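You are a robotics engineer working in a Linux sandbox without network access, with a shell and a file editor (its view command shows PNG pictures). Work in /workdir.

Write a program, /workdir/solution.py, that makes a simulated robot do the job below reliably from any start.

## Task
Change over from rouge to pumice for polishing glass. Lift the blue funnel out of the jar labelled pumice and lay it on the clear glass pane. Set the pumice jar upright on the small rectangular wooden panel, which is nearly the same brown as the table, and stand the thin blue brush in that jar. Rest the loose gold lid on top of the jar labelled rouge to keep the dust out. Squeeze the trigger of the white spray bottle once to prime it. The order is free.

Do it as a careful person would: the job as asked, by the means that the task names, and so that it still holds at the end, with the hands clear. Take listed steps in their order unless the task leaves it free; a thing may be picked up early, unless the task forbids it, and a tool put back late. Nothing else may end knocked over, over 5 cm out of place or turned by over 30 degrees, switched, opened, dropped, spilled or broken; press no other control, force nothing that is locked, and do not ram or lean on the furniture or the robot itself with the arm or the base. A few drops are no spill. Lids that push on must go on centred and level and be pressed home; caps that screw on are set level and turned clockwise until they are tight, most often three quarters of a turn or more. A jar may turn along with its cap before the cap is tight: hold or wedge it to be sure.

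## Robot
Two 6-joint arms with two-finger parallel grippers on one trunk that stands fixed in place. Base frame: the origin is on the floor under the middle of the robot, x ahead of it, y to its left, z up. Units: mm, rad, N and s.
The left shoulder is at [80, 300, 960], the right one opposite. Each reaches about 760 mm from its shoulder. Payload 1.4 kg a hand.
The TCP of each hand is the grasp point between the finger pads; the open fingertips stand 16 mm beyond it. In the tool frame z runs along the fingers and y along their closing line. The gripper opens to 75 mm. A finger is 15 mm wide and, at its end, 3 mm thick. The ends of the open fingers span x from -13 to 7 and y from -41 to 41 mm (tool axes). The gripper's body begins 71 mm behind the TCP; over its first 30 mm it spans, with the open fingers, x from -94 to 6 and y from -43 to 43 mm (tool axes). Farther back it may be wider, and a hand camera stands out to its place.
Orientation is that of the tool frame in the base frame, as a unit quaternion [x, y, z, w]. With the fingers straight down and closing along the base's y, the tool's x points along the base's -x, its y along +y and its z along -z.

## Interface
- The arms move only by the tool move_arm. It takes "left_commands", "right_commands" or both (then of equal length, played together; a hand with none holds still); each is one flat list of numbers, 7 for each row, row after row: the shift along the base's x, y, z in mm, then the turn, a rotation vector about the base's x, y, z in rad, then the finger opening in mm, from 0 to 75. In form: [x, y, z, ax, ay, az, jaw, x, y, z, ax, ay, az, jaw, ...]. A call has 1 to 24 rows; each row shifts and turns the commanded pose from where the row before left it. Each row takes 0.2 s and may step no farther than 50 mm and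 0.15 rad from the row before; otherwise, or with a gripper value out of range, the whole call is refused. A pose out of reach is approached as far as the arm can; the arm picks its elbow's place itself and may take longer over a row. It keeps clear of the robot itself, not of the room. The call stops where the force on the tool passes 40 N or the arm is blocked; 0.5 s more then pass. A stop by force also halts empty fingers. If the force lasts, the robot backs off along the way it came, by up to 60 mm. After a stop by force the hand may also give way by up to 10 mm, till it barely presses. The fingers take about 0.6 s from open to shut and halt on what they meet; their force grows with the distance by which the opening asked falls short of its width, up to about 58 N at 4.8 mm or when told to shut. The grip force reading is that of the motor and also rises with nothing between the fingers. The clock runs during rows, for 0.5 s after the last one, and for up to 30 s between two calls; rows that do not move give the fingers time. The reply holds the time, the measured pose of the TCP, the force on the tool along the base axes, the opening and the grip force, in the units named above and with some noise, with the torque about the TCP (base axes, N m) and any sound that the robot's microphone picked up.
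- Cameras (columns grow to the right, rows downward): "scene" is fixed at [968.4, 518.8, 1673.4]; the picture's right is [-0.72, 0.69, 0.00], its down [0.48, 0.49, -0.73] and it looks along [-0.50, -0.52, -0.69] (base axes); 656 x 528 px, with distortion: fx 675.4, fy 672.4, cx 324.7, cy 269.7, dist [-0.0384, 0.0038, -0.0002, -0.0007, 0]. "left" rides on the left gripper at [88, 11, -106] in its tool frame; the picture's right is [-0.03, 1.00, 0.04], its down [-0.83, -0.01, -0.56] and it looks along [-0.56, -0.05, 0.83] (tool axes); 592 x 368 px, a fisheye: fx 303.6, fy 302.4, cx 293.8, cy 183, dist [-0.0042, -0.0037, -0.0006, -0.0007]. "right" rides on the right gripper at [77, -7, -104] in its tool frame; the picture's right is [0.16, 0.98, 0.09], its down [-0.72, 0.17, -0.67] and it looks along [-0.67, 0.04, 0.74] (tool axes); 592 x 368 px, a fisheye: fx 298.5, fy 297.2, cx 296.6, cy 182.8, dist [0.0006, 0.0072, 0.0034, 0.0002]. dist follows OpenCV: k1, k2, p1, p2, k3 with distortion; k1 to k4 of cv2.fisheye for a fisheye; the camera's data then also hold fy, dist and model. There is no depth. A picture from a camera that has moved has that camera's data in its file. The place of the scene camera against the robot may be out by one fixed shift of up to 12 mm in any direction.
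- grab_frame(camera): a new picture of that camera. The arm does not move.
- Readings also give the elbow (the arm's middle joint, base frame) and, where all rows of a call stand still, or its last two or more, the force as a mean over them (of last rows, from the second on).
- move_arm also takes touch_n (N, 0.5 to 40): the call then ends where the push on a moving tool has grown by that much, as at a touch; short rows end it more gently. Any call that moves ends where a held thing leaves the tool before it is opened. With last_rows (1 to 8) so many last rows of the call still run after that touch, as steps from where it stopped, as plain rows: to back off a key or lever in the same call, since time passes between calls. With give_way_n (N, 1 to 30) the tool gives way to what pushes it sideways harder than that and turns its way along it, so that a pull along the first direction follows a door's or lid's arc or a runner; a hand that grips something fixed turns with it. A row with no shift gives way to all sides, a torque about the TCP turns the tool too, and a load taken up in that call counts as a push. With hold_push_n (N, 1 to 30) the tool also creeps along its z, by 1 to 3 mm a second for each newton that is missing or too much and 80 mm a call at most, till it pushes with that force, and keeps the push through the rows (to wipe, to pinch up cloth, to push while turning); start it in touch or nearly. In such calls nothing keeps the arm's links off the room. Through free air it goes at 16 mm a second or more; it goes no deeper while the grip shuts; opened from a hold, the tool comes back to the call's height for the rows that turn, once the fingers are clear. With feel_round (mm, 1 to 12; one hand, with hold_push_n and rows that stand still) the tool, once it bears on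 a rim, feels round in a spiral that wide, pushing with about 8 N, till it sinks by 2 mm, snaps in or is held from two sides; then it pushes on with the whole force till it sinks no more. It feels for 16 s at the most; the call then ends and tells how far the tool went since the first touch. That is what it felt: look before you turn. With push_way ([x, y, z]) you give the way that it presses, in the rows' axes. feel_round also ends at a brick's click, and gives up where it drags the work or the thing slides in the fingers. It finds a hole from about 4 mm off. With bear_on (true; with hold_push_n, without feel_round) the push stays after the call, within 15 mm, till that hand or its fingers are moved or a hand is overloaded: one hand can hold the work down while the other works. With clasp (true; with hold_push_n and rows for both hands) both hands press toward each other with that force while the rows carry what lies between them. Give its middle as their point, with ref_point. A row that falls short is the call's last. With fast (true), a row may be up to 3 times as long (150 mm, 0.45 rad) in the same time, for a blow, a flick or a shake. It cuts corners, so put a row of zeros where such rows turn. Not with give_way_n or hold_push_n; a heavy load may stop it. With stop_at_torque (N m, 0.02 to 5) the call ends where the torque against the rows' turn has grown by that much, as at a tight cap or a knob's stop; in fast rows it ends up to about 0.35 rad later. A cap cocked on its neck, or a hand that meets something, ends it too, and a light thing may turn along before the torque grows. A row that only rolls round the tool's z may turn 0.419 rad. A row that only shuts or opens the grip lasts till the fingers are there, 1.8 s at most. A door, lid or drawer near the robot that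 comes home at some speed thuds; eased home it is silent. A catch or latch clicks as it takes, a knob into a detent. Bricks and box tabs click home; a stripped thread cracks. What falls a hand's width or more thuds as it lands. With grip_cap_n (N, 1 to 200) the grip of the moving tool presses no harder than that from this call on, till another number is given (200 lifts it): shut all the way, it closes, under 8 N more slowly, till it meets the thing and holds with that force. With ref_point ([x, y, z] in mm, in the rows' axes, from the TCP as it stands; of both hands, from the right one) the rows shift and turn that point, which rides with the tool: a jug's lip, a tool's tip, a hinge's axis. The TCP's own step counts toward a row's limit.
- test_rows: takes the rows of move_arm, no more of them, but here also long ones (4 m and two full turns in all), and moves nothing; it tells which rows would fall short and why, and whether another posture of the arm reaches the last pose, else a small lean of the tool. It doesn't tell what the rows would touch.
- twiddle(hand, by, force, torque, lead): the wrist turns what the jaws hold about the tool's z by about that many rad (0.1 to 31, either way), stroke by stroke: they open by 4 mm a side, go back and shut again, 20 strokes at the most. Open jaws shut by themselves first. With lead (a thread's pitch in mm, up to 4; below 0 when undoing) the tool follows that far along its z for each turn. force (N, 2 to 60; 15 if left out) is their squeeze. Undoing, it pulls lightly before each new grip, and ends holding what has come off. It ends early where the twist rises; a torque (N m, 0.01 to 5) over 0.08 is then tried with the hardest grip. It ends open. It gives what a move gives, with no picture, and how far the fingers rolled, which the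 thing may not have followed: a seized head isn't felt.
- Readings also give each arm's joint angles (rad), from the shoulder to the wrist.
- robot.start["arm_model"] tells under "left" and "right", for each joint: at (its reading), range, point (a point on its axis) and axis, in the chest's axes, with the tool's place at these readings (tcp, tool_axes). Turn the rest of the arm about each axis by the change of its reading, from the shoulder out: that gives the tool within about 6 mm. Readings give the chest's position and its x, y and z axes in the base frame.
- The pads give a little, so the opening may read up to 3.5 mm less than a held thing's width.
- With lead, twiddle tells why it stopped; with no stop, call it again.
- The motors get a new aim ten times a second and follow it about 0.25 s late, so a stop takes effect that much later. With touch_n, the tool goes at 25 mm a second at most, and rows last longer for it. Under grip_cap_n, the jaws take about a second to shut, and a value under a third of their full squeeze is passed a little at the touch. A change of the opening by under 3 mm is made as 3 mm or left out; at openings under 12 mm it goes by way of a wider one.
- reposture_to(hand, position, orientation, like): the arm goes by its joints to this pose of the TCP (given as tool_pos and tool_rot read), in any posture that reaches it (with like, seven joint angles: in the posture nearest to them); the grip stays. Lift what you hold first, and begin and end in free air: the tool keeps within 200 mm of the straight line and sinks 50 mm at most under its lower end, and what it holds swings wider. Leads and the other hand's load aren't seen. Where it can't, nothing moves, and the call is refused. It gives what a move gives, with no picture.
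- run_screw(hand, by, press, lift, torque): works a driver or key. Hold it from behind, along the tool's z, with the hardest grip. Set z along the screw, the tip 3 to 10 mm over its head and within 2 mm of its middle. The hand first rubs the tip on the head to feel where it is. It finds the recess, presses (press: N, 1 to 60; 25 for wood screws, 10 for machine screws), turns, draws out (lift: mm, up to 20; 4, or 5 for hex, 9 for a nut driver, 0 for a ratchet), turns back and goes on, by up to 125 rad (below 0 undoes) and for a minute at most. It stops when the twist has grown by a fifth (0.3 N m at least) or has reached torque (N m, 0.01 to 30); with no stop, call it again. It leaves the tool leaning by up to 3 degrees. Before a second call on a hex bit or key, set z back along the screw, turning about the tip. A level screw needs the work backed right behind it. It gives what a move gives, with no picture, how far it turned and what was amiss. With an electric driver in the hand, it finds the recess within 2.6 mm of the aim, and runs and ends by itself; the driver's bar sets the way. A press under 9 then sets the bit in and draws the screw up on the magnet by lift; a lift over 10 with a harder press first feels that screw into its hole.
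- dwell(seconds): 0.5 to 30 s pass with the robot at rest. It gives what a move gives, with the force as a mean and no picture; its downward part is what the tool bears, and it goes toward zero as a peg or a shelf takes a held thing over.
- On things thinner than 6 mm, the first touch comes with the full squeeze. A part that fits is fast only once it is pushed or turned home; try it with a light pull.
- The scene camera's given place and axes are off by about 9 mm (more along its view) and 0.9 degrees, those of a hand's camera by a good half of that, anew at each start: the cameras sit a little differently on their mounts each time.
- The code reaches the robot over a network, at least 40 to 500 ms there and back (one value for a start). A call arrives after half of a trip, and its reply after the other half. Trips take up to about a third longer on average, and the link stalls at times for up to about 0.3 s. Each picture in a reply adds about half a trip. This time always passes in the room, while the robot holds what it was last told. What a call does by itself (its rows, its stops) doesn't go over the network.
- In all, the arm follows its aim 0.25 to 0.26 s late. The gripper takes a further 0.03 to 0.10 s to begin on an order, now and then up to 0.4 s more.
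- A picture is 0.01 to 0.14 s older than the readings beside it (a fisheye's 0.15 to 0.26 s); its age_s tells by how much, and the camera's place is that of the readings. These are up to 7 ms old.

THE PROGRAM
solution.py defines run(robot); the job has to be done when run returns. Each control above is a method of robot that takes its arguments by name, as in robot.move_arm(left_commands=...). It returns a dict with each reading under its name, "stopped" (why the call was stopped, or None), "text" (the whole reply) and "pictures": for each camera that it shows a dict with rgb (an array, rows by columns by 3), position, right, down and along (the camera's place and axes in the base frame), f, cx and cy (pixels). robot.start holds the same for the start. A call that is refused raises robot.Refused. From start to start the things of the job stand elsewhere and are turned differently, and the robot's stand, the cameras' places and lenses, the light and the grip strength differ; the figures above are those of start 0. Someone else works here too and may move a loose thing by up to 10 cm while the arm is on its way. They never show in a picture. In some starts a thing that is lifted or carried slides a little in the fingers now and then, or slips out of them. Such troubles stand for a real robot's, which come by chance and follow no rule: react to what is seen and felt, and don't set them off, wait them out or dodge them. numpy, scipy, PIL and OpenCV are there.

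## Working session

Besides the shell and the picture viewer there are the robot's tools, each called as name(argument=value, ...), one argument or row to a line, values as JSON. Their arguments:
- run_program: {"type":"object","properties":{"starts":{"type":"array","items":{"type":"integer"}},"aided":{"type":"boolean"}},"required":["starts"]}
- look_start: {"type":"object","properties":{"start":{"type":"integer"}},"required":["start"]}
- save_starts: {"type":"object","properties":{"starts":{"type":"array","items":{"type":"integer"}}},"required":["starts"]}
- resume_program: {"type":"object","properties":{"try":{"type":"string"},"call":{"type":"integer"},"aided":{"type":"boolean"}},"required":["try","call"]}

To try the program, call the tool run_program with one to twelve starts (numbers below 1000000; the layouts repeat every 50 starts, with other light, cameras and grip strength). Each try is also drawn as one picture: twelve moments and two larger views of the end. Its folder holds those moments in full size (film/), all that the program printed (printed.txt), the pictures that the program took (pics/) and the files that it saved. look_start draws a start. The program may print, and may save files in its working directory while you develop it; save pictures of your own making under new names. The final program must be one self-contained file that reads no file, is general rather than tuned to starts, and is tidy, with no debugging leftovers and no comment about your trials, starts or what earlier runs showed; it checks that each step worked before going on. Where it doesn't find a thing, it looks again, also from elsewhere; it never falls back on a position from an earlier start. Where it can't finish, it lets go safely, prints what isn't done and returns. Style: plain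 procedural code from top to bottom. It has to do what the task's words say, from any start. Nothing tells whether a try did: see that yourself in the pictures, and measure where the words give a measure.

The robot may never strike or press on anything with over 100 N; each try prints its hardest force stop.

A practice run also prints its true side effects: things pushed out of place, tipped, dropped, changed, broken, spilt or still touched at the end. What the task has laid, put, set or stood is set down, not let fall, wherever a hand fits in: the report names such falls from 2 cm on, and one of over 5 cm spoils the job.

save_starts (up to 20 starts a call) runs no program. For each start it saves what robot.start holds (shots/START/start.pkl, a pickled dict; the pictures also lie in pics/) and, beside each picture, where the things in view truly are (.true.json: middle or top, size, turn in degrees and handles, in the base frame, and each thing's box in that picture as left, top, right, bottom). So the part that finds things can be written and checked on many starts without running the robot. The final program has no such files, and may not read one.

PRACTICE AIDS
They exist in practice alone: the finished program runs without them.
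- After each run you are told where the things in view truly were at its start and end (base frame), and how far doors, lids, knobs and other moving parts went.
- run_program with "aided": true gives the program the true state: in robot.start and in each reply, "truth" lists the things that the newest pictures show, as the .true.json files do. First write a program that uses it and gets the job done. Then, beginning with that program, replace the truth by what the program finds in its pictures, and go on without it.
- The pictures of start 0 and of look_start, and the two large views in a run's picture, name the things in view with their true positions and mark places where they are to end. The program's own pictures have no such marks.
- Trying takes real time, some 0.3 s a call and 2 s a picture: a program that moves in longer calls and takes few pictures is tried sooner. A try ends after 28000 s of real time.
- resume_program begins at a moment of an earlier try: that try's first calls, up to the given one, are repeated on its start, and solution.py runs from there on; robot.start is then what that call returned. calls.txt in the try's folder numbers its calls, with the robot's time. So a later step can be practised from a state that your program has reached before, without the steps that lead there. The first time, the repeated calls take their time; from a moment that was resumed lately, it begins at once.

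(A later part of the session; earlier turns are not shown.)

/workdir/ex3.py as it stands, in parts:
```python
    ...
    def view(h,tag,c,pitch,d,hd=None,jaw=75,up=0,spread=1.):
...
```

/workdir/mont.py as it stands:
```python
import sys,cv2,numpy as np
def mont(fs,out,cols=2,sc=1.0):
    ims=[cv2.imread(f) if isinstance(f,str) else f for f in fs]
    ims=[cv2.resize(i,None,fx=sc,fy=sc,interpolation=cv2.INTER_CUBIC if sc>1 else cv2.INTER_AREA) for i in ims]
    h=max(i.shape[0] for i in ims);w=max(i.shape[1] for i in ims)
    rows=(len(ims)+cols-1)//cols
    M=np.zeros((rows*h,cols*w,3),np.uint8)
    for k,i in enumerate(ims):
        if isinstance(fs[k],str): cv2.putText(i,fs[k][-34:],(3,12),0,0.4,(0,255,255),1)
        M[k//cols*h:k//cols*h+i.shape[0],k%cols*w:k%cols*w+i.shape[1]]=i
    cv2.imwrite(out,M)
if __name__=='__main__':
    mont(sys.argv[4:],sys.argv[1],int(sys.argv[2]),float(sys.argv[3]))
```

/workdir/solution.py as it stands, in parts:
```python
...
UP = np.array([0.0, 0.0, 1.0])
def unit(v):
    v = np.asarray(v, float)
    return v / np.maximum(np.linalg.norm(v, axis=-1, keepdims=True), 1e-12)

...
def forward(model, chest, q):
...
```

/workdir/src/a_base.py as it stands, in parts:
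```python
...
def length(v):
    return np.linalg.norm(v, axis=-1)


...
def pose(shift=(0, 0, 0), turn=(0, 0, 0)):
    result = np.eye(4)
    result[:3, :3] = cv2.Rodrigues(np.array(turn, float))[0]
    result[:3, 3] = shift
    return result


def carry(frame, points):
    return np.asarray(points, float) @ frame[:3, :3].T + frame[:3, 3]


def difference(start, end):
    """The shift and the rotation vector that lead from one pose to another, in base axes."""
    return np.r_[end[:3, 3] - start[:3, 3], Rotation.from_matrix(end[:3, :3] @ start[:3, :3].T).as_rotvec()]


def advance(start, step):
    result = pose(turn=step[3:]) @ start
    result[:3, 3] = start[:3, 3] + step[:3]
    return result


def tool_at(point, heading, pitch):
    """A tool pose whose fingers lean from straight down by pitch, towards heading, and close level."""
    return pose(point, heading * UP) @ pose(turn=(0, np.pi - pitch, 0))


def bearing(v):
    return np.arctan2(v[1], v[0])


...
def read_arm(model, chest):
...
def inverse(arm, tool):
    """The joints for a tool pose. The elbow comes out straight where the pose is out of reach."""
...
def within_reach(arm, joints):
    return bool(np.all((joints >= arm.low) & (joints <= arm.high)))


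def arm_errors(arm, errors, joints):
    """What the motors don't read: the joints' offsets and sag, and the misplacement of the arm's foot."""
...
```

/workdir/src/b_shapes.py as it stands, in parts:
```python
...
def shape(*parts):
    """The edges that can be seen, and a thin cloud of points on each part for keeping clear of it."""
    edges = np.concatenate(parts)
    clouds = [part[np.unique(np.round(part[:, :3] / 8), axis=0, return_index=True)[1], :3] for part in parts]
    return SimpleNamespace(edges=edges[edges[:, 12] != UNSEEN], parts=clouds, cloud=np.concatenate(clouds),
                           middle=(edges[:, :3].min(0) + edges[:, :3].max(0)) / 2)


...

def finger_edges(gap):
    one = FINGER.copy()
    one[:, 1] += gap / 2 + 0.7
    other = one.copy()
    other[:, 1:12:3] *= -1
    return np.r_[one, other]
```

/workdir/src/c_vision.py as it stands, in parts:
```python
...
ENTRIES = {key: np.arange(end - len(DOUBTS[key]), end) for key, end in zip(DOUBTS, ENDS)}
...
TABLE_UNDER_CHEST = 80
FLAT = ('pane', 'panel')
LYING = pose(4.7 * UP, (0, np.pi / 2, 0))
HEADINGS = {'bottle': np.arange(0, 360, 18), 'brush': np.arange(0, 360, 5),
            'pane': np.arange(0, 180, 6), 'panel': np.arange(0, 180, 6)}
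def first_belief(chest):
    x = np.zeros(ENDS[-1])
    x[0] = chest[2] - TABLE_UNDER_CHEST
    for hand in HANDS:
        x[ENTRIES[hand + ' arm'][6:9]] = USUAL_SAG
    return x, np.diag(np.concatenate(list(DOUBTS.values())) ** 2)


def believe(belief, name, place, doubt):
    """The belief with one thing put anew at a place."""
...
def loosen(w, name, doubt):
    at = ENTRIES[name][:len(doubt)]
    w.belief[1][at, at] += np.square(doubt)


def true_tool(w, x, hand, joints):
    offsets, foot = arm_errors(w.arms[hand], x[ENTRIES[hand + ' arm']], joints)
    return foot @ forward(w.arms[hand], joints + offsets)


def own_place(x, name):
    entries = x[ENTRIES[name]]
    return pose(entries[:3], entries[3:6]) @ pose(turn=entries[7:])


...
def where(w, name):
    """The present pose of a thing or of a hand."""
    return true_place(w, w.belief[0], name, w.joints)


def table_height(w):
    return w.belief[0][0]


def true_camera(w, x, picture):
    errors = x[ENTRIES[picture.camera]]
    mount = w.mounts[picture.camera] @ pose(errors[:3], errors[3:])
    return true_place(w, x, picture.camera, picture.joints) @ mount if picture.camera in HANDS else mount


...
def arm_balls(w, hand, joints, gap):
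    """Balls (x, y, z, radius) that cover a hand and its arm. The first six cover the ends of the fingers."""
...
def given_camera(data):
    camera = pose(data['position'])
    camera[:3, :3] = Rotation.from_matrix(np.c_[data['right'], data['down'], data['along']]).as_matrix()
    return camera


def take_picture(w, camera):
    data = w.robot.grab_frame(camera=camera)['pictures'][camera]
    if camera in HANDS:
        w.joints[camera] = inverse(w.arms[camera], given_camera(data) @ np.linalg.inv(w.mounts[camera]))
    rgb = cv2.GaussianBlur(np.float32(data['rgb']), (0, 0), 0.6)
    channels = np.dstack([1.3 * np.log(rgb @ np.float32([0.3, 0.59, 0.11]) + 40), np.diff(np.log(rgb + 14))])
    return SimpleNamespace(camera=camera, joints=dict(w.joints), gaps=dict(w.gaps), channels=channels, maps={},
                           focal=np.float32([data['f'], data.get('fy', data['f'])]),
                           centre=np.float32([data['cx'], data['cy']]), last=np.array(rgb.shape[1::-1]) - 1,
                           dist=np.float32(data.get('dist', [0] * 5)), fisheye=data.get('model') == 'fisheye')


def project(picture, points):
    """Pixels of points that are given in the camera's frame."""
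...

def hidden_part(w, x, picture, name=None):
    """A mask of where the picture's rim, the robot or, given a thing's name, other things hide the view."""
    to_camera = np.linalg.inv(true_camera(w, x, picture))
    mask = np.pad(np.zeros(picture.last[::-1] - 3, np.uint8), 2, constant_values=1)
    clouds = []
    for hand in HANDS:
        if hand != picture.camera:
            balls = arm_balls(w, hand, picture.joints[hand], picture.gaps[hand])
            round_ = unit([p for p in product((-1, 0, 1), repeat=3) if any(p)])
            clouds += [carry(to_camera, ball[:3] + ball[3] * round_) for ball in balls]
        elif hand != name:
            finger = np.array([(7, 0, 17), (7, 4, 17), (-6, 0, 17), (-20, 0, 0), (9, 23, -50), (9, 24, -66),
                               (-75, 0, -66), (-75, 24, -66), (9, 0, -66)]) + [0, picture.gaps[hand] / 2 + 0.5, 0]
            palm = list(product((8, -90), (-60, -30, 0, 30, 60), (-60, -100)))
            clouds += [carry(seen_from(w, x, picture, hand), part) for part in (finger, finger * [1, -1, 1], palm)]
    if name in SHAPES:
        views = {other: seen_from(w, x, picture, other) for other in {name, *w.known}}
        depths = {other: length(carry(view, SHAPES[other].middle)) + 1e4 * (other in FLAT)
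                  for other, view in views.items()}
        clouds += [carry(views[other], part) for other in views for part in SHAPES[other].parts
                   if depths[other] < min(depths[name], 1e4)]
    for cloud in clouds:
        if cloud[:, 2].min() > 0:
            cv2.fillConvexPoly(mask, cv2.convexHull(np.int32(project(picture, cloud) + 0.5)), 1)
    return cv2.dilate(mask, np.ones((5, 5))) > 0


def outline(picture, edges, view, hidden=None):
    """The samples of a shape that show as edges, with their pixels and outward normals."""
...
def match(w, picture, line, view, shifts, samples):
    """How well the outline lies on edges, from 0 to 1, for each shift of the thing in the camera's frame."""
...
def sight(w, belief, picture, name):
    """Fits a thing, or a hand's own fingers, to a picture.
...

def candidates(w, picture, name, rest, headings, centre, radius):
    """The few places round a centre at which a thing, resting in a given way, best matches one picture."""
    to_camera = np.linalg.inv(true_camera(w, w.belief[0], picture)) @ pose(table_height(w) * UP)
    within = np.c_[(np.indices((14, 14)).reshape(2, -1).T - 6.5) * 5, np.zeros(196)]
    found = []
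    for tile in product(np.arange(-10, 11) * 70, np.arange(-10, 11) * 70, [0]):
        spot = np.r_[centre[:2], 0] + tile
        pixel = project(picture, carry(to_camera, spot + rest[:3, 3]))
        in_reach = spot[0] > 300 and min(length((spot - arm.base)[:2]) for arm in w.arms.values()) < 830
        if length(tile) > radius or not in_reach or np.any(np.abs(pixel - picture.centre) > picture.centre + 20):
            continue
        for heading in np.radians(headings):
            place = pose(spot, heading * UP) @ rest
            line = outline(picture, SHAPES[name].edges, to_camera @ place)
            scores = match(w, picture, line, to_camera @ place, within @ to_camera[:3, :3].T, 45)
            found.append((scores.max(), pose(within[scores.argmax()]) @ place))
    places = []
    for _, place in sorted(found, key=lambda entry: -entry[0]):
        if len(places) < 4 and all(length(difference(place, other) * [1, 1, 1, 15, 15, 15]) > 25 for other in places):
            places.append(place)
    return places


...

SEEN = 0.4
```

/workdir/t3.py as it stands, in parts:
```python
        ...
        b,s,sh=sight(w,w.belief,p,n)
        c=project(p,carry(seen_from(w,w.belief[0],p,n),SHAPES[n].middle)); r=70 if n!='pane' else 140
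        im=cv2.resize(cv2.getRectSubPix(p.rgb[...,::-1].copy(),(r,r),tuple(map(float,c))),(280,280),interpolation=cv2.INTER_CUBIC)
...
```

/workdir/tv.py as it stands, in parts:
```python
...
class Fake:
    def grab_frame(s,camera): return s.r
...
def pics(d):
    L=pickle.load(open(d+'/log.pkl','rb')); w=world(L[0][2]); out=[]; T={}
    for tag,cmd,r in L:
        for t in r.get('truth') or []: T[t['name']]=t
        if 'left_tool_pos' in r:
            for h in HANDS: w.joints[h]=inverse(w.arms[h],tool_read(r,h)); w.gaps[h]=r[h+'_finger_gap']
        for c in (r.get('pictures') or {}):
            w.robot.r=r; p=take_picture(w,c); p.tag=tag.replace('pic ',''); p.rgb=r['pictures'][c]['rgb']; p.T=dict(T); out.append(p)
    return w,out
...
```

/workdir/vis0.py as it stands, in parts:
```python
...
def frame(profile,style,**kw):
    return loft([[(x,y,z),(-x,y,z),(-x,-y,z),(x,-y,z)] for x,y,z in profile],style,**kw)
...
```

```bash
cd /workdir && python3 - <<'E'
s=open('src/c_vision.py').read()
a=s.index("def candidates")
s=s[:a]+'''def candidates(w, picture, name, rest, centre, radius):
    """The few places round a centre at which a thing, resting in a given way, best matches one picture."""
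    to_camera = np.linalg.inv(true_camera(w, w.belief[0], picture)) @ pose(table_height(w) * UP)
    within = np.c_[(np.indices((14, 14)).reshape(2, -1).T - 6.5) * 5, np.zeros(196)]
    found = []
    for tile in product(np.arange(-10, 11) * 70, np.arange(-10, 11) * 70, [0]):
        spot = np.r_[centre[:2], 0] + tile
        from_arm = min(length((spot - arm.base)[:2]) for arm in w.arms.values())
        if length(tile) > radius or spot[0] < 280 or from_arm > (850 if name in (*FLAT, 'funnel') else 720):
            continue
        pixel = project(picture, carry(to_camera, spot + carry(rest, SHAPES[name].middle)))
        if np.any(np.abs(pixel - picture.centre) > picture.centre + 40):
            continue
        for heading in np.radians(headings(name, rest)):
            place = pose(spot, heading * UP) @ rest
            line = outline(picture, SHAPES[name].edges, to_camera @ place)
            if len(line.points):
                scores = match(w, picture, line, to_camera @ place, within @ to_camera[:3, :3].T, 45)
                found.append((scores.max(), pose(within[scores.argmax()]) @ place))
    places = []
    for _, place in sorted(found, key=lambda entry: -entry[0]):
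        if len(places) < 4 and all(length(difference(place, other) * [1, 1, 1, 15, 15, 15]) > 25 for other in places):
            places.append(place)
    return places


def headings(name, rest):
    return HEADINGS.get(name, [0] if abs(rest[2, 2]) > 0.99 else np.arange(0, 360, 10))


def weigh(w, belief, pictures, name):
    """Fits a thing to several pictures. Gives the belief after it and how far they speak for or against it."""
    support = 0
    for picture in pictures:
        fitted, score, share = sight(w, belief, picture, name)
        support += share * max(score - SEEN, -0.2)
        if score > SEEN:
            belief = fitted
        if support < -0.25:
            break
    return belief, support


def locate(w, pictures, name, rests, centre, radius, to_beat):
    """Searches pictures for a thing, and takes the best place if its support beats a given one. Gives the support."""
    best, best_support = None, to_beat
    twins = [where(w, other)[:2, 3] for other in w.known if other != name and SHAPES[other] is SHAPES[name]]
    for picture, rest in product(pictures, rests):
        lean, height = (0.03, 3) if name == 'funnel' or name in w.handled else (0.003, 0.3)
        doubt = [12, 12, height, lean, lean, 0.15 * (len(headings(name, rest)) > 1)]
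        for place in candidates(w, picture, name, rest, centre, radius):
            in_order = sorted(pictures, key=lambda other: other is not picture)
            belief, support = weigh(w, believe(w.belief, name, place, doubt), in_order, name)
            DEBUG('cand', name, belief, support)
            if support > best_support and all(length(own_place(belief[0], name)[:2, 3] - twin) > 40 for twin in twins):
                best, best_support = belief, support
    if best is None:
        return 0
    w.belief = best
    w.known.add(name)
    return best_support


'''
s=s.replace("FLAT = (","SEEN = 0.4\nFLAT = (")
s=s.replace('''def take_picture(w, camera):
    data = w.robot.grab_frame(camera=camera)['pictures'][camera]
''','''def take_picture(w, camera, reply=None):
    data = (reply or w.robot.grab_frame(camera=camera))['pictures'][camera]
''')
open('src/c_vision.py','w').write(s)
E
cat > src/d_motion.py <<'E'
# ---------------------------------------------------------------- moving

def read_tool(reply, hand):
    return pose(reply[hand + '_tool_pos'], Rotation.from_quat(reply[hand + '_tool_rot']).as_rotvec())


def note_readings(w, reply):
    for hand in HANDS:
        w.joints[hand] = inverse(w.arms[hand], read_tool(reply, hand))
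        w.gaps[hand] = reply[hand + '_finger_gap']


def follow(w, hand, aims, opening=None, pace=35, still=0, **options):
    """Leads a hand's commanded pose through the aims. Raises RuntimeError where the robot stops by itself."""
    if opening is not None:
        w.openings[hand] = opening
    rows = []
    for aim in aims:
        step = difference(w.aims[hand], aim)
        count = 1 + int(max(length(step[:3]), 250 * length(step[3:])) / pace)
        rows += [[*step / count, w.openings[hand]]] * count
        w.aims[hand] = aim
    rows += [[0, 0, 0, 0, 0, 0, w.openings[hand]]] * still
    for first in range(0, len(rows), 24):
        commands = {hand + '_commands': np.array(rows[first:first + 24], float).ravel().tolist()}
        reply = w.robot.move_arm(**commands, **options)
        note_readings(w, reply)
        if reply['stopped']:
            w.aims[hand] = read_tool(reply, hand)
            raise RuntimeError(f'the {hand} arm stopped: {reply["stopped"]}')
    if length(difference(w.aims[hand], read_tool(reply, hand))[:3]) > 30:
        w.aims[hand] = read_tool(reply, hand)


def joints_for(w, hand, target):
    """The joint readings at which the hand truly is at the target."""
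    arm, errors = w.arms[hand], w.belief[0][ENTRIES[hand + ' arm']]
    joints = inverse(arm, np.linalg.inv(arm_errors(arm, errors, np.zeros(6))[1]) @ target)
    return joints - arm_errors(arm, errors, joints)[0]


def nudge(w, hand, step, **options):
    """Shifts and turns a hand's commanded pose, no farther than the arm reaches."""
    arm = w.arms[hand]
    joints = np.clip(inverse(arm, advance(w.aims[hand], step)), arm.low - 0.015, arm.high + 0.015)
    follow(w, hand, [forward(arm, joints)], **{'pace': 16, **options})


def glide(w, hand, target, across=2.0, upward=3.0):
    """Goes straight to a target, and on until the soft arm is there within the given errors."""
    for _ in range(10):
        error = difference(where(w, hand), target)
        if length(error[:2]) < across and abs(error[2]) < upward and length(error[3:]) < 0.03:
            return
        nudge(w, hand, error * (1 if length(error[:3]) > 4 else 0.8))
    DEBUG('glide short', hand, error)
    if length(difference(where(w, hand), target)[:3]) > across + upward + 5:
        raise RuntimeError(f'the {hand} hand does not get to its aim')


def lower(w, hand, target, beyond=3.0):
    """Sinks in short steps till something bears the hand or it is under the target. Gives the height that is left."""
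    if where(w, hand)[2, 3] > target[2, 3] + 18:
        glide(w, hand, pose(11 * UP) @ target, 1.5, 5)
    heights = []
    for _ in range(16):
        error = difference(where(w, hand), target)
        heights.append(-error[2])
        if heights[-1] < -beyond or len(heights) > 3 + (heights[-1] > 3) and heights[-4] - heights[-1] < 2:
            break
        nudge(w, hand, np.r_[np.clip(0.6 * error[:2], -1.5, 1.5), -2.5, 0, 0, 0])
    DEBUG('lower', np.array(heights))
    return heights[-1]


def surroundings(w, hand, touched=()):
    """Search trees of what a hand has to keep clear of: of all of it, and of all but the things it is to touch."""
    other = next(side for side in HANDS if side != hand)
    balls = arm_balls(w, other, w.joints[other], w.gaps[other])
    clouds = {name: carry(where(w, name), SHAPES[name].cloud) for name in w.known if w.held.get(name) != hand}
    clouds[other] = (balls[:, None, :3] + (balls[:, None, 3:] + 20) * np.r_[np.eye(3), -np.eye(3)]).reshape(-1, 3)
    return [cKDTree(np.concatenate([clouds[name] for name in clouds if name not in but])) for but in ((), touched)]


def load_of(w, hand):
    """Points of what a hand holds, in the tool's frame."""
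    clouds = [carry(own_place(w.belief[0], name), SHAPES[name].cloud) for name in w.held if w.held[name] == hand]
    return clouds[0][::1 + len(clouds[0]) // 150] if clouds else np.zeros((0, 3))


def room(w, hand, joints, gap, trees, load, floor=0):
    """How far a hand, its arm and its load stay from the things and from a floor this high over the table."""
    balls = arm_balls(w, hand, joints, gap)
    points = carry(true_tool(w, w.belief[0], hand, joints), load)
    near = np.r_[balls[:10], np.c_[points, np.zeros(len(points))]]
    apart = [(tree.query(part[:, :3], distance_upper_bound=90)[0] - part[:, 3]).min()
             for tree, part in zip(trees, (balls[10:], near))]
    lowest = balls[10:] if floor == 0 else np.r_[balls, near]
    return min(*apart, (lowest[:, 2] - lowest[:, 3]).min() - table_height(w) - floor)


def awkwardness(w, hand, poses, gap, trees, load):
    """What it costs a hand to take these poses: infinite if it can't, more where it is cramped or stretched."""
    arm, all_joints, cost = w.arms[hand], [], 0
    for target in poses:
        all_joints.append(joints_for(w, hand, target))
        if not within_reach(arm, all_joints[-1]):
            return np.inf
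    for joints in all_joints:
        clear = room(w, hand, joints, gap, trees, load)
        if clear < 1:
            return np.inf
        to_limits = np.minimum(joints - arm.low, arm.high - joints) / [0.1, 0.1, 0.35, 0.1, 0.1, 0.1]
        cost = max(cost, 3 * max(1 - clear / 25, 0) ** 2 + (np.maximum(1 - to_limits, 0) ** 2).sum())
    return cost


def raised(arm, joints, back, fold):
    """The joints with the shoulder drawn back and the elbow folded, the hand sloping as before where it can."""
    return np.clip(joints + [0, -back, fold, back - fold, 0, 0], np.maximum(arm.low, [-9, -0.45, 0.2, -9, -9, -9]),
                   arm.high - 0.03)


def travel(w, hand, goal, opening=None):
    """Goes to the goal joints by a way that keeps clear of the things. Tells whether there is one."""
    arm, start = w.arms[hand], np.clip(w.joints[hand], w.arms[hand].low, w.arms[hand].high)
    trees, load, gap = surroundings(w, hand), load_of(w, hand), max(w.gaps[hand], opening or 0)
    routes = [[start, goal]]
    for lift in product((0.1, 0.2, 0.35, 0.55, 0.8, 1.1), (-0.4, 0, 0.3, 0.7)):
        first, middle, last = (raised(arm, joints, *lift) for joints in (start, (start + goal) / 2, goal))
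        routes += [[start, *via, goal] for via in ([first], [middle], [last], [first, last])]
    if 'pumice jar' not in w.held:
        first, last = (np.r_[joints[0], PARKED[1:]] for joints in (start, goal))
        routes += [[start, *via, goal] for via in ([first], [last], [first, last])]
    needed = min(8, *(room(w, hand, joints, gap, trees, load, LOW_CLUTTER) - 2 for joints in (start, goal)))
    best, least = None, np.inf
    for route in routes:
        legs = length(np.diff(route, axis=0) * [500, 500, 350, 240, 170, 120])
        path = np.concatenate([np.linspace(a, b, int(leg / 22) + 2)[1:] for a, b, leg in zip(route, route[1:], legs)])
        cost = legs.sum()
        for joints in path:
            if cost < least:
                clear = room(w, hand, joints, gap, trees, load, LOW_CLUTTER)
                cost += np.inf if clear < needed else 0.5 * max(28 - clear, 0) ** 2
        if cost < least:
            best, least = path, cost
    DEBUG('travel', hand, least)
    if best is not None:
        follow(w, hand, [forward(arm, joints) for joints in best], opening, still=1)
    return best is not None


def go_near(w, hand, target, opening=None):
    """Travels to a true pose, or glides there if it is close."""
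    if length(difference(where(w, hand), target) * [1, 1, 1, 150, 150, 150]) < 20 and opening in (None, w.openings[hand]):
        glide(w, hand, target, 3, 5)
    elif not travel(w, hand, joints_for(w, hand, target), opening):
        raise RuntimeError(f'no clear way for the {hand} hand')


def mirrored(hand, joints):
    return np.array(joints) * [HANDS[hand], 1, 1, 1, HANDS[hand], HANDS[hand]]


def park(w, hand):
    goal = mirrored(hand, PARKED)
    if hand not in w.held.values() and np.abs(w.joints[hand] - goal).max() > 0.1:
        travel(w, hand, goal)


def make_way_for(w, hand):
    park(w, next(other for other in HANDS if other != hand))


PARKED = [0.55, -0.3, 1.25, 1.7, 0, 0]
LOW_CLUTTER = 25


E
cat > src/e_look.py <<'E'
# ---------------------------------------------------------------- looking

DRAWN_IN_VIEWS = [([-0.1, -0.03, 1.27, 1.72, 0, 0], 75), ([-0.55, -0.12, 1.1, 1.72, 0, 0], 75)]
FARTHER_VIEWS = [([0.1, 0.35, 0.6, 1.7, 0, -1.2], 14), ([-0.75, 0.15, 0.8, 1.72, 0.2, 0.7], 14),
                 ([0.35, 0.1, 0.8, 1.72, 0, -0.5], 14), ([-0.35, 0.35, 0.5, 1.7, 0, 0], 75)]
RESTS = {'funnel': [pose(25 * UP)], 'brush': [LYING]}
FUNNEL_ON_ITS_SIDE = pose(55.2 * UP, (0, 1.983, 0))
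TABLE_MIDDLE = np.array([580, 0])


def rests(w, name):
    if name == 'funnel' and name in w.handled:
        return [pose(2 * UP), FUNNEL_ON_ITS_SIDE, *RESTS[name]]
    return RESTS.get(name, [pose()])


def pictures_from(w, views):
    """Takes each free hand to the views that it can get to, for a picture from each."""
    pictures = []
    for hand in HANDS:
        if hand not in w.held.values():
            for joints, opening in views:
                if travel(w, hand, mirrored(hand, joints), opening):
                    pictures.append(take_picture(w, hand))
            if views is not DRAWN_IN_VIEWS:
                park(w, hand)
    return pictures


def survey(w):
    """Finds how the cameras sit and where the things are: first the tall ones, from a safe distance."""
    pictures = [take_picture(w, 'scene', w.robot.start)]
    for hand in HANDS:
        nudge(w, hand, np.r_[max(table_height(w) + 130 - where(w, hand)[2, 3], 0) * UP, 0, 0, 0], pace=35)
    pictures = pictures_from(w, DRAWN_IN_VIEWS) + pictures
    for hand in HANDS:
        w.belief = weigh(w, w.belief, [picture for picture in pictures if picture.camera == hand], hand)[0]
    for name in ('funnel', 'bottle'):
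        locate(w, pictures, name, rests(w, name), TABLE_MIDDLE, 700, 0.3)
    for views, to_beat in ((FARTHER_VIEWS[:1], 0.9), (FARTHER_VIEWS[1:], 0.4)):
        missing = [name for name in SHAPES if name not in {*w.known, 'pumice jar'}]
        if missing:
            more = pictures_from(w, views) + [take_picture(w, 'scene')]
            for name in sorted(w.known):
                w.belief = weigh(w, w.belief, more, name)[0]
            pictures += more
        for name in missing:
            support = locate(w, pictures, name, rests(w, name), TABLE_MIDDLE, 700, to_beat)
            DEBUG('found', name, support)


def update(w, pictures, wanted=()):
    """Follows the things in new pictures, and searches round any that is wanted or seems gone. Gives those seen."""
    seen = set()
    for name in sorted(w.known, key=lambda name: (name in wanted, name in w.held, name)):
        if name in w.held:
            loosen(w, name, [2.5, 0.3, 2.5, 0.02, 0.08, 0.02])
        elif name in wanted:
            loosen(w, name, [1, 1])
        belief, support = weigh(w, w.belief, pictures, name)
        place = own_place(w.belief[0], name)
        free = name not in w.held and name not in w.placed
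        moved = free and (name in wanted or support < -0.12) and locate(
            w, pictures, name, rests(w, name), place[:2, 3], 110, max(support + 0.1 * len(pictures), 0.2))
        if not moved and support > 0:
            w.belief = belief
        if moved or support > 0.02:
            seen.add(name)
        DEBUG('update', name, support, moved, wanted)
    return seen


def search(w, name):
    """Looks for a thing that is not where it was: from the fixed camera and the hands, then from elsewhere."""
    centre = where(w, name)[:2, 3] if name in w.known else TABLE_MIDDLE
    pictures = [take_picture(w, camera) for camera in ('scene', *HANDS)]
    w.placed.discard(name)
    for views, radius, to_beat in (((), 220, 0.45), (DRAWN_IN_VIEWS, 700, 0.7), (FARTHER_VIEWS, 700, 0.4)):
        if views:
            pictures += pictures_from(w, views) + [take_picture(w, 'scene')]
        support = locate(w, pictures, name, rests(w, name), centre, radius, to_beat)
        DEBUG('found', name, support)
        if support:
            return
    raise RuntimeError(f'the {name} is not found')


def still_there(w, hand, name, tolerance):
    """Looks at a thing with a hand's camera. Tells whether it is within the tolerance of where it was thought to be."""
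    before = carry(where(w, name), SHAPES[name].middle)
    picture = take_picture(w, hand)
    if name not in update(w, [picture], [name]) and name not in update(w, [take_picture(w, 'scene')], [name]):
        search(w, name)
    return length(carry(where(w, name), SHAPES[name].middle) - before) < tolerance


E
cat > src/f_job.py <<'E'
# ---------------------------------------------------------------- picking and placing
# opening and width: the fingers' gap before and in the grip; force: of the grip; standoff: where the hand looks from;
# lift: how far the thing is raised; goal: what it goes on or in; seat: its height there; hover: its height over the
# seat before it is lowered; aim: how well it has to be centred there; off: how far from the middle it may end.

JOBS = {
    'lid': SimpleNamespace(opening=75, width=46, force=20, standoff=50, lift=45,
                           goal='rouge jar', seat=69, hover=20, aim=0.8, off=6),
    'funnel': SimpleNamespace(opening=60, width=15, force=25, standoff=55, lift=66,
                              goal='pane', seat=5, hover=16, aim=4, off=40),
    'pumice jar': SimpleNamespace(opening=75, width=55, force=35, standoff=80, lift=45,
                                  goal='panel', seat=10, hover=22, aim=3, off=22),
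    'brush': SimpleNamespace(opening=40, width=8, force=30, standoff=50, lift=50,
                             goal='pumice jar', seat=5, hover=90, aim=2, off=25),
}
TURNS = (0, -0.2, 0.2, -0.45, 0.45, -0.75, 0.75, -1.1, 1.1)
BRUSH_HALF = 112
BRUSH_LEAN = 0.2


def backed(tool, distance):
    return tool @ pose(-distance * UP)


def on_table(w, tool):
    """The tool pose at the height at which its fingertips touch the table."""
    return pose((table_height(w) - carry(tool, [(6, 0, 16), (-5, 0, 16)])[:, 2].min()) * UP) @ tool


def grips(w, hand, name):
    """Tool poses that grip a thing, each with a cost."""
    place = where(w, name)
    outward = bearing(place[:3, 3] - w.arms[hand].base)
    if name == 'brush':
        for way, pitch, tilt in product((1, -1), (0, -0.2, 0.2, 0.4), (0, -0.2, 0.2)):
            tool = tool_at(place[:3, 3], bearing(-way * place[:3, 2]), pitch) @ pose(turn=(tilt, 0, 0))
            yield 0.5 * (way < 0) + abs(pitch) + 4 * abs(tilt), on_table(w, backed(tool, 11))
    elif name == 'lid':
        for turn, pitch in product(TURNS, (0.1, 0.25, 0.4, 0.55, 0.7, 0.85)):
            tool = tool_at(place[:3, 3] + 7 * UP, outward + turn, pitch)
            yield 0.5 * abs(turn) + 0.5 * abs(pitch - 0.4), on_table(w, backed(tool, 9))
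    elif name == 'funnel':
        for turn, pitch in product(TURNS, (0.8, 1, 1.15, 1.3, 1.4, 1.5, 1.6)):
            yield 0.5 * abs(turn) + 0.5 * abs(pitch - 1.15), backed(
                tool_at(carry(place, 107 * UP), outward + turn, pitch), 2)
    else:
        for turn, pitch in product(TURNS, (0.4, 0.55, 0.7, 0.85, 1, 1.1)):
            yield 0.5 * abs(turn) + 0.5 * abs(pitch - 0.7), tool_at(carry(place, 44 * UP), outward + turn, pitch)


def foot(name, place):
    """The frame at a thing's lower end, with z pointing up along it."""
    if name != 'brush':
        return place
    return place @ pose(turn=(0, np.pi * (place[2, 2] < 0), 0)) @ pose(-BRUSH_HALF * UP)


def drops(w, hand, name, hold):
    """Pairs of tool poses, over the goal and at it, for a thing that lies so in the tool's frame, each with a cost."""
    job = JOBS[name]
    seat = where(w, job.goal)[:3, 3] + job.seat * UP
    outward = bearing(seat - w.arms[hand].base)
    short = {'funnel': (0, 8, 16, 24, 32), 'pumice jar': (0, 6, 12)}.get(name, (0,))
    leans = {'funnel': (0, -0.07, -0.14, 0.07), 'brush': (BRUSH_LEAN, 0.1, 0, -0.15, -0.3)}.get(name, (0,))
    for turn, nearer, lean in product(TURNS, short, leans):
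        ahead = pose(turn=(outward + turn) * UP)[:3, 0]
        axis = np.cos(lean) * UP + np.sin(lean) * ahead
        tool = tool_at(seat, outward + turn, 1.2)
        own_axis = foot(name, tool @ hold)[:3, 2]
        tool = pose(turn=unit(np.cross(own_axis, axis)) * np.arccos(np.clip(own_axis @ axis, -1, 1))) @ tool
        end = seat - ahead * (nearer + (name == 'brush') * 70 * np.tan(lean)) + (name == 'funnel') * 58 * abs(lean) * UP
        tool = pose(end - foot(name, tool @ hold)[:3, 3]) @ tool
        yield 0.5 * abs(turn) + (nearer / 16) ** 2 + 6 * abs(lean - leans[0]), [pose(job.hover * axis) @ tool, tool]


def best_drop(w, hand, name, hold, trees, least=np.inf):
    best, load = None, carry(hold, SHAPES[name].cloud[::4])
    for cost, poses in sorted(drops(w, hand, name, hold), key=lambda drop: drop[0]):
        if cost < least:
            cost += awkwardness(w, hand, poses, JOBS[name].width + 20, trees, load)
        if cost < least:
            best, least = poses, cost
    return best, least


def best_grip(w, name):
    """The hand and the grip that serve best both to take a thing and to put it on its goal."""
    job, best, least = JOBS[name], None, np.inf
    for hand in HANDS:
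        here = surroundings(w, hand, (name, *FLAT))
        w.known.discard(name)
        there = surroundings(w, hand, (job.goal, *FLAT))
        w.known.add(name)
        options = [(cost + awkwardness(w, hand, [backed(tool, job.standoff), pose(job.lift * UP) @ tool, tool],
                                       job.opening, here, load_of(w, hand)), tool) for cost, tool in grips(w, hand, name)]
        for cost, tool in sorted(options, key=lambda option: option[0]):
            if cost < least:
                poses, more = best_drop(w, hand, name, np.linalg.inv(tool) @ where(w, name), there, least - cost)
                if poses:
                    best, least = (hand, tool), cost + more
    DEBUG('grip', name, best, least)
    if best is None:
        raise RuntimeError(f'no hand can take the {name} to the {job.goal}')
    return best


def riding(tool, before, now):
    """The tool pose shifted as far as the thing that it is meant for has shifted at that point."""
    return pose(carry(now @ np.linalg.inv(before), tool[:3, 3]) - tool[:3, 3]) @ tool


def close_in(w, hand, name, tool, standoff, opening):
    """Brings the open fingers round a thing, looking on the way. Gives the tool pose, or None if the thing has moved."""
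    planned = where(w, name)
    make_way_for(w, hand)
    go_near(w, hand, backed(tool, standoff), opening)
    if not still_there(w, hand, name, 12) or length(difference(planned, where(w, name))[3:]) > 0.1:
        return None
    glide(w, hand, backed(riding(tool, planned, where(w, name)), 0.6 * standoff), 2, 4)
    if not still_there(w, hand, name, 5):
        glide(w, hand, backed(tool, standoff), 8, 8)
        return None
    return riding(tool, planned, where(w, name))


def pick(w, name):
    job = JOBS[name]
    for _ in range(5):
        hand, tool = best_grip(w, name)
        tool = close_in(w, hand, name, tool, job.standoff, job.opening)
        if tool is not None:
            break
    else:
        raise RuntimeError(f'the {name} does not stay in one place')
    w.way_out[hand] = backed(tool, job.standoff)
    if name in ('lid', 'brush'):
        lower(w, hand, tool, -2 if name == 'lid' else 1)
    else:
        glide(w, hand, tool, 1.5, 2.5)
    follow(w, hand, [], 0, still=3, grip_cap_n=job.force)
    DEBUG('shut', name, w.gaps[hand])
    if abs(w.gaps[hand] - job.width) > 5:
        raise RuntimeError(f'the fingers missed the {name}')
    place, tool = where(w, name), where(w, hand)
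    hold = np.linalg.inv(tool) @ place
    hold[1, 3] -= carry(hold, np.linalg.inv(hold)[2, 3] * UP)[1]
    w.belief = believe(w.belief, name, hold, [2, 1.5, 2, 0.03, 0.03, 0.03])
    w.held[name], w.taken_at[name] = hand, tool
    w.handled.add(name)
    w.placed.discard(name)
    if name == 'funnel' and 'pumice jar' not in w.known:
        w.belief = believe(w.belief, 'pumice jar', pose([*place[:2, 3], 0]), [4, 4, 0.3, 0.003, 0.003, 0])
        w.known.add('pumice jar')
    w.way_out[hand] = pose(job.lift * UP) @ tool
    withdraw(w, hand)


def check_hold(w, name):
    if w.gaps[w.held[name]] < 0.5 * JOBS[name].width:
        raise RuntimeError(f'the {name} slipped out of the fingers')


def line_up(w, name):
    """Brings the held thing over its goal, with both in view. Gives the tool pose at which it is seated."""
    job, hand = JOBS[name], w.held[name]
    for looks in range(8):
        trees = surroundings(w, hand, (job.goal, *FLAT))
        poses = best_drop(w, hand, name, own_place(w.belief[0], name), trees)[0]
        if poses is None:
            raise RuntimeError(f'the {hand} hand does not reach the {job.goal}')
        error = difference(where(w, hand), poses[0])
        DEBUG('line up', name, error)
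        if looks and length(error[:2]) < 1.5 * job.aim + 0.2 * looks and length(error[3:]) < 0.1:
            glide(w, hand, poses[0], job.aim, 6)
            return poses
        if length(error[:2]) > 15 or length(error[3:]) > 0.1:
            higher = pose(12 * UP) @ poses[0]
            go_near(w, hand, higher if within_reach(w.arms[hand], joints_for(w, hand, higher)) else poses[0])
        else:
            glide(w, hand, poses[0], job.aim, 3)
        check_hold(w, name)
        still_there(w, hand, job.goal, np.inf)
        if name == 'brush':
            update(w, [take_picture(w, camera) for camera in ('scene', *HANDS) if camera != hand])
    raise RuntimeError(f'the {name} does not line up with the {job.goal}')


def let_go(w, name, doubt):
    hand, job = w.held[name], JOBS[name]
    w.belief = believe(w.belief, name, pose(-table_height(w) * UP) @ where(w, name), doubt)
    del w.held[name]
    follow(w, hand, [], min(job.width + 25, 75), still=3)


def withdraw(w, hand):
    """Takes a hand that is close to something straight out again."""
    if hand in w.way_out:
        glide(w, hand, w.way_out.pop(hand), 8, 5)


def put(w, name):
    job, hand = JOBS[name], w.held[name]
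    over, seated = line_up(w, name)
    w.way_out[hand] = over
    if name == 'brush':
        glide(w, hand, advance(over, 0.5 * difference(over, seated)), 3, 8)
    left = lower(w, hand, seated, 0 if name == 'brush' else 3)
    if name == 'lid' and left > 4:
        for angle in np.arange(14):
            if where(w, hand)[2, 3] - seated[2, 3] > 4:
                nudge(w, hand, np.r_[(1.5 + 0.3 * angle) * pose(turn=angle * UP)[:3, 0], 0, 0, 0])
        left = lower(w, hand, seated)
    check_hold(w, name)
    DEBUG('seated', name, left)
    w.way_out[hand] = backed(pose(10 * UP) @ where(w, hand), job.standoff)
    let_go(w, name, [2, 2, 2, 0.04, 0.04, 0])
    w.placed.add(name)
    withdraw(w, hand)
    update(w, [take_picture(w, hand)], [name])
    DEBUG('picture', 'scene')


# ---------------------------------------------------------------- the trigger

def trigger_grip(w):
    """The hand and the level tool pose with one finger before the trigger and the other behind the bottle's collar."""
    place, options = where(w, 'bottle'), []
    for hand in HANDS:
        trees = surroundings(w, hand, ['bottle'])
        for side, turn, pitch in product((1, -1), (0, -0.1, 0.1, -0.2, 0.2), (1.6, 1.7, 1.5, 1.4)):
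            heading = bearing(place[:3, 0]) + side * np.pi / 2 + turn
            tool = backed(tool_at(carry(place, (15, 0, 208)), heading, pitch), 7)
            cost = awkwardness(w, hand, [backed(tool, 60), tool], 75, trees, load_of(w, hand))
            options.append((cost + 8 * abs(turn) + 4 * abs(pitch - 1.6), hand, tool))
    cost, hand, tool = min(options, key=lambda option: option[0])
    DEBUG('grip', 'bottle', (hand, tool), cost)
    if cost == np.inf:
        raise RuntimeError('no hand reaches the trigger')
    return hand, tool


def prime(w):
    for _ in range(5):
        hand, tool = trigger_grip(w)
        tool = close_in(w, hand, 'bottle', tool, 60, 75)
        if tool is not None:
            break
    else:
        raise RuntimeError('the bottle does not stay in one place')
    w.way_out[hand] = backed(tool, 60)
    glide(w, hand, backed(tool, 26), 1.5, 1.5)
    glide(w, hand, backed(tool, 10), 1.5, 1.5)
    glide(w, hand, tool, 1.2, 1.5)
    DEBUG('picture', hand)
    follow(w, hand, [], 62, still=2, grip_cap_n=45)
    to_collar = np.r_[-5 * where(w, 'bottle')[:3, 0], 0, 0, 0]
    nudge(w, hand, to_collar, opening=38, still=5)
    DEBUG('shut', 'bottle', w.gaps[hand])
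    DEBUG('picture', hand)
    w.primed = 41 < w.gaps[hand] < 55
    nudge(w, hand, -to_collar, opening=75, still=3)
    withdraw(w, hand)
    loosen(w, 'bottle', [4, 4, 0, 0, 0, 0.08])
    update(w, [take_picture(w, hand)], ['bottle'])


# ---------------------------------------------------------------- the job

def recover(w):
    """After a failed step: notes what has been lost, and gets the hands out from between the things."""
    for name, hand in list(w.held.items()):
        if w.gaps[hand] < 0.5 * JOBS[name].width:
            let_go(w, name, [0] * 6)
    for hand in list(w.way_out):
        if hand not in w.held.values():
            follow(w, hand, [], 75, still=3)
        withdraw(w, hand)


def wake(robot):
    start, chest = robot.start, np.array(robot.start['chest position'])
    w = SimpleNamespace(robot=robot, belief=first_belief(chest), joints={}, gaps={}, known=set(), held={}, handled=set(),
                        placed=set(), taken_at={}, way_out={}, primed=False, openings=dict.fromkeys(HANDS, 75),
                        arms={hand: read_arm(start['arm_model'][hand], chest) for hand in HANDS},
                        aims={hand: read_tool(start, hand) for hand in HANDS},
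                        mounts={camera: given_camera(data) for camera, data in start['pictures'].items()})
    for hand in HANDS:
        w.mounts[hand] = np.linalg.inv(w.aims[hand]) @ w.mounts[hand]
    note_readings(w, start)
    DEBUG('wake', w)
    return w


def run(robot):
    w = wake(robot)
    survey(w)
    for name in ('lid', 'bottle', 'funnel', 'pumice jar', 'brush'):
        try:
            if name == 'bottle':
                prime(w)
            else:
                pick(w, name)
                put(w, name)
        except RuntimeError as trouble:
            print(trouble)
            DEBUG('trouble', trouble)
            recover(w)
            if w.held:
                return
    for hand in HANDS:
        park(w, hand)
    DEBUG('picture', 'scene')
E
cat > src/z_dev.py <<'E'


# ---- development wrapper
import pickle as _pk, time as _time, traceback as _tb
_D = SimpleNamespace(w=None, log=[], lines=[], truth={}, upd=[], hook=None, t0=_time.process_time())
_TN = {'funnel': 'funnel', 'rouge jar': 'jar of rouge', 'pumice jar': 'jar of pumice', 'lid': 'lid', 'brush': 'art brush', 'pane': 'spare glass pane', 'panel': 'spare floor panel', 'bottle': 'spray bottle'}
def _f(v):
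    if isinstance(v, np.ndarray): return '[' + ' '.join(('%.1f' if abs(x) >= 1 else '%.2f') % x for x in v.ravel()) + ']'
    if isinstance(v, (float, np.floating)): return '%.2f' % v
    return str(v)
def _say(*a):
    if _D.upd: _D.lines.append('      saw ' + ', '.join(_D.upd)); _D.upd.clear()
    if a: _D.lines.append('%3d ' % (len(_D.log) - 1) + ' '.join(_f(x) for x in a))
def DEBUG(kind, *a):
    w = _D.w
    if _D.hook: _D.hook(kind, *a)
    if kind == 'wake': _D.w = a[0]
    elif kind in ('cand', 'travel'):
        if kind == 'travel' and a[1] > 4000: _say(kind, *a)
    elif kind == 'picture': w.robot.grab_frame(camera=a[0], extra=True)
    elif kind == 'update':
        n, s, moved, wanted = a
        if n in wanted or n in w.held: _D.upd.append('%s %.2f %s%s' % (n.upper(), s, _f(own_place(w.belief[0], n)[:3, 3]), ' MOVED %.2f' % moved if moved else ''))
        elif s < -0.03 or moved: _D.upd.append('%s %.2f%s' % (n, s, ' MOVED %.2f %s' % (moved, _f(where(w, n)[:3, 3])) if moved else ''))
    elif kind == 'found': _say(kind, *a, own_place(w.belief[0], a[0])[:3, 3])
    elif kind == 'grip': _say(kind, a[0], a[2], *([a[1][0], joints_for(w, *a[1])] if a[1] else []))
    else: _say(kind, *a)
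class _Rec:
    def __init__(s, robot): s.r = robot; s.start = robot.start; s.Refused = robot.Refused; _D.log.append(('start', {}, robot.start))
    def __getattr__(s, n):
        def call(**k):
            _say()
            extra = k.pop('extra', False)
            r = getattr(s.r, n)(**k, **({'extra': extra} if hasattr(s.r, 'is_replay') and n == 'grab_frame' else {})); _D.log.append((n, dict(k, extra=extra), r)); return r
        return call
_run = run
def run(robot):
    _D.log.clear(); _D.lines.clear()
    try: _run(_Rec(robot))
    except Exception: _say(_tb.format_exc()); print(_tb.format_exc()[-400:])
    finally:
        _say('end cpu', _time.process_time() - _D.t0)
        if not hasattr(robot, 'is_replay'):
            _pk.dump(_D.log, open('log.pkl', 'wb')); open('dbg.txt', 'w').write('\n'.join(_D.lines) + '\n')
E
cat > build.sh <<'E'
cd /workdir
if [ "$1" = dev ]; then cat src/[a-f]_*.py src/z_dev.py > solution.py; cp solution.py dev.py
else cat src/[a-f]_*.py | grep -v '^ *DEBUG(' > solution.py; fi
python3 -c "import ast;ast.parse(open('solution.py').read())"; wc -l solution.py
E
bash build.sh dev; python3 - <<'E'
import sys; sys.path.insert(0,'/workdir')
from dev import *
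import pickle
np.set_printoptions(precision=2,suppress=True)
st=pickle.load(open('/workdir/shots/0/start.pkl','rb')); w=wake(SimpleNamespace(start=st))
for j,o in DRAWN_IN_VIEWS+FARTHER_VIEWS+[(PARKED,0)]:
    T=forward(w.arms['left'],np.array(j)); C=T@w.mounts['left']; B=arm_balls(w,'left',np.array(j),o); print(j,T[:3,3].round(),'cam',C[:3,3].round(),C[:3,2],(B[:,0]+B[:,3]).max().round(),(B[:,1]-B[:,3]).min().round(),(B[:,1]+B[:,3]).max().round())
E
```

```text
1227 solution.py
[-0.1, -0.03, 1.27, 1.72, 0, 0] [ 309.  275. 1062.] cam [ 205.  295. 1150.] [ 0.69 -0.12 -0.71] 425.0 208.0 341.0
[-0.55, -0.12, 1.1, 1.72, 0, 0] [ 282.  164. 1127.] cam [ 181.  237. 1185.] [ 0.71 -0.49 -0.51] 357.0 88.0 348.0
[0.1, 0.35, 0.6, 1.7, 0, -1.2] [ 477.  301. 1135.] cam [ 399.  214. 1210.] [ 0.55  0.56 -0.61] 510.0 191.0 400.0
[-0.75, 0.15, 0.8, 1.72, 0.2, 0.7] [ 350.  113. 1146.] cam [ 300.  217. 1223.] [ 0.4  -0.68 -0.61] 375.0 17.0 301.0
[0.35, 0.1, 0.8, 1.72, 0, -0.5] [ 377.  393. 1152.] cam [ 272.  320. 1203.] [ 0.73  0.51 -0.46] 429.0 274.0 480.0
[-0.35, 0.35, 0.5, 1.7, 0, 0] [ 433.  164. 1151.] cam [ 313.  218. 1190.] [ 0.85 -0.36 -0.37] 490.0 97.0 304.0
[0.55, -0.3, 1.25, 1.7, 0, 0] [ 249.  416. 1126.] cam [ 135.  358. 1179.] [ 0.78  0.42 -0.46] 314.0 228.0 484.0
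```

```bash
cd /workdir && sed -i 's/\[0.1, 0.35, 0.6, 1.7, 0, -1.2\]/[0.15, 0.38, 0.62, 1.72, 0, 1.2]/; s/0.2, 0.7\], 14)/0.2, -0.7], 14)/; s/1.72, 0, -0.5\], 14)/1.72, 0, 0.5], 14)/' src/e_look.py && bash build.sh dev && cat > replay.py <<'E'
# python3 replay.py run_dir call[,call..] [scale] [crop] : replays with the program saved for that run, overlays at those picture calls -> v/a.png
import sys,pickle,os,numpy as np,cv2
from mont import mont
d=sys.argv[1]; want=[int(x) for x in sys.argv[2].split(',')] if len(sys.argv)>2 else []; sc=float(sys.argv[3]) if len(sys.argv)>3 else 1; crop=len(sys.argv)>4
M={}; f=os.environ.get('PROG','dev.py'); exec(compile(open(f).read(),f,'exec'),M); D=M['_D']
L=pickle.load(open(d+'/log.pkl','rb')); ims=[]; pend=[]
def overlay(w,p,rgb,i):
    im=cv2.resize(rgb[...,::-1],None,fx=sc,fy=sc,interpolation=cv2.INTER_CUBIC); x=w.belief[0]
    for n in list(w.known)+([p.camera] if p.camera!='scene' else []):
        l=M['outline'](p,M['finger_edges'](p.gaps[n]) if n in M['HANDS'] else M['SHAPES'][n].edges,M['seen_from'](w,x,p,n),M['hidden_part'](w,x,p,n))
        for a in l.pixels[::1 if sc>1.4 else 2]: cv2.circle(im,((a+.5)*sc*8-4).astype(int),4,(0,255,0),-1,cv2.LINE_AA,3)
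    if p.camera!='scene':
        im=im[::-1,::-1].copy()
        if crop: im=im[int(60*sc):,int(140*sc):int(450*sc)].copy()
    cv2.putText(im,str(i),(4,18),0,.6,(0,255,255),2); return im
class R:
    is_replay=True; Refused=KeyError; start=L[0][2]; i=0
    def __getattr__(s,n):
        def call(**k):
            for p,rgb,i in pend: ims.append(overlay(D.w,p,rgb,i))
            pend.clear(); s.i+=1
            if s.i>=len(L) or want and s.i>max(want) or L[s.i][0]!=n: raise SystemExit('stop at %d'%s.i)
            r=L[s.i][2]
            if s.i in want:
                c=list(r['pictures'])[0]; j=dict(D.w.joints); pend.append((M['take_picture'](D.w,c,r),r['pictures'][c]['rgb'],s.i)); D.w.joints=j
            return r
        return call
if __name__=='__main__':
    try: M['run'](R())
    except SystemExit as e: print(e)
    for p,rgb,i in pend: ims.append(overlay(D.w,p,rgb,i))
    if ims: mont(ims,'v/a.png',max(1,min(len(ims),int(1900//ims[0].shape[1]))))
    else: print('\n'.join(D.lines))
E
cat > raw.py <<'E'
# python3 raw.py run_dir [calls [scale]] : lists picture calls / montage of raw pictures -> v/a.png
import sys,pickle,cv2
from mont import mont
L=pickle.load(open(sys.argv[1]+'/log.pkl','rb'))
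if len(sys.argv)<3: print(' '.join('%d%s'%(i,k['camera'][0]) for i,(n,k,r) in enumerate(L) if n=='grab_frame')); sys.exit()
ims=[]; sc=float(sys.argv[3]) if len(sys.argv)>3 else 1
for i in map(int,sys.argv[2].split(',')):
    c,p=list(L[i][2]['pictures'].items())[0]; im=p['rgb'][...,::-1]; im=(im if c=='scene' else im[::-1,::-1]).copy(); cv2.putText(im,str(i),(4,18),0,.6,(0,255,255),2); ims.append(im)
mont(ims,'v/a.png',min(len(ims),max(1,int(3/sc))),sc)
E
```

```text
1227 solution.py
```

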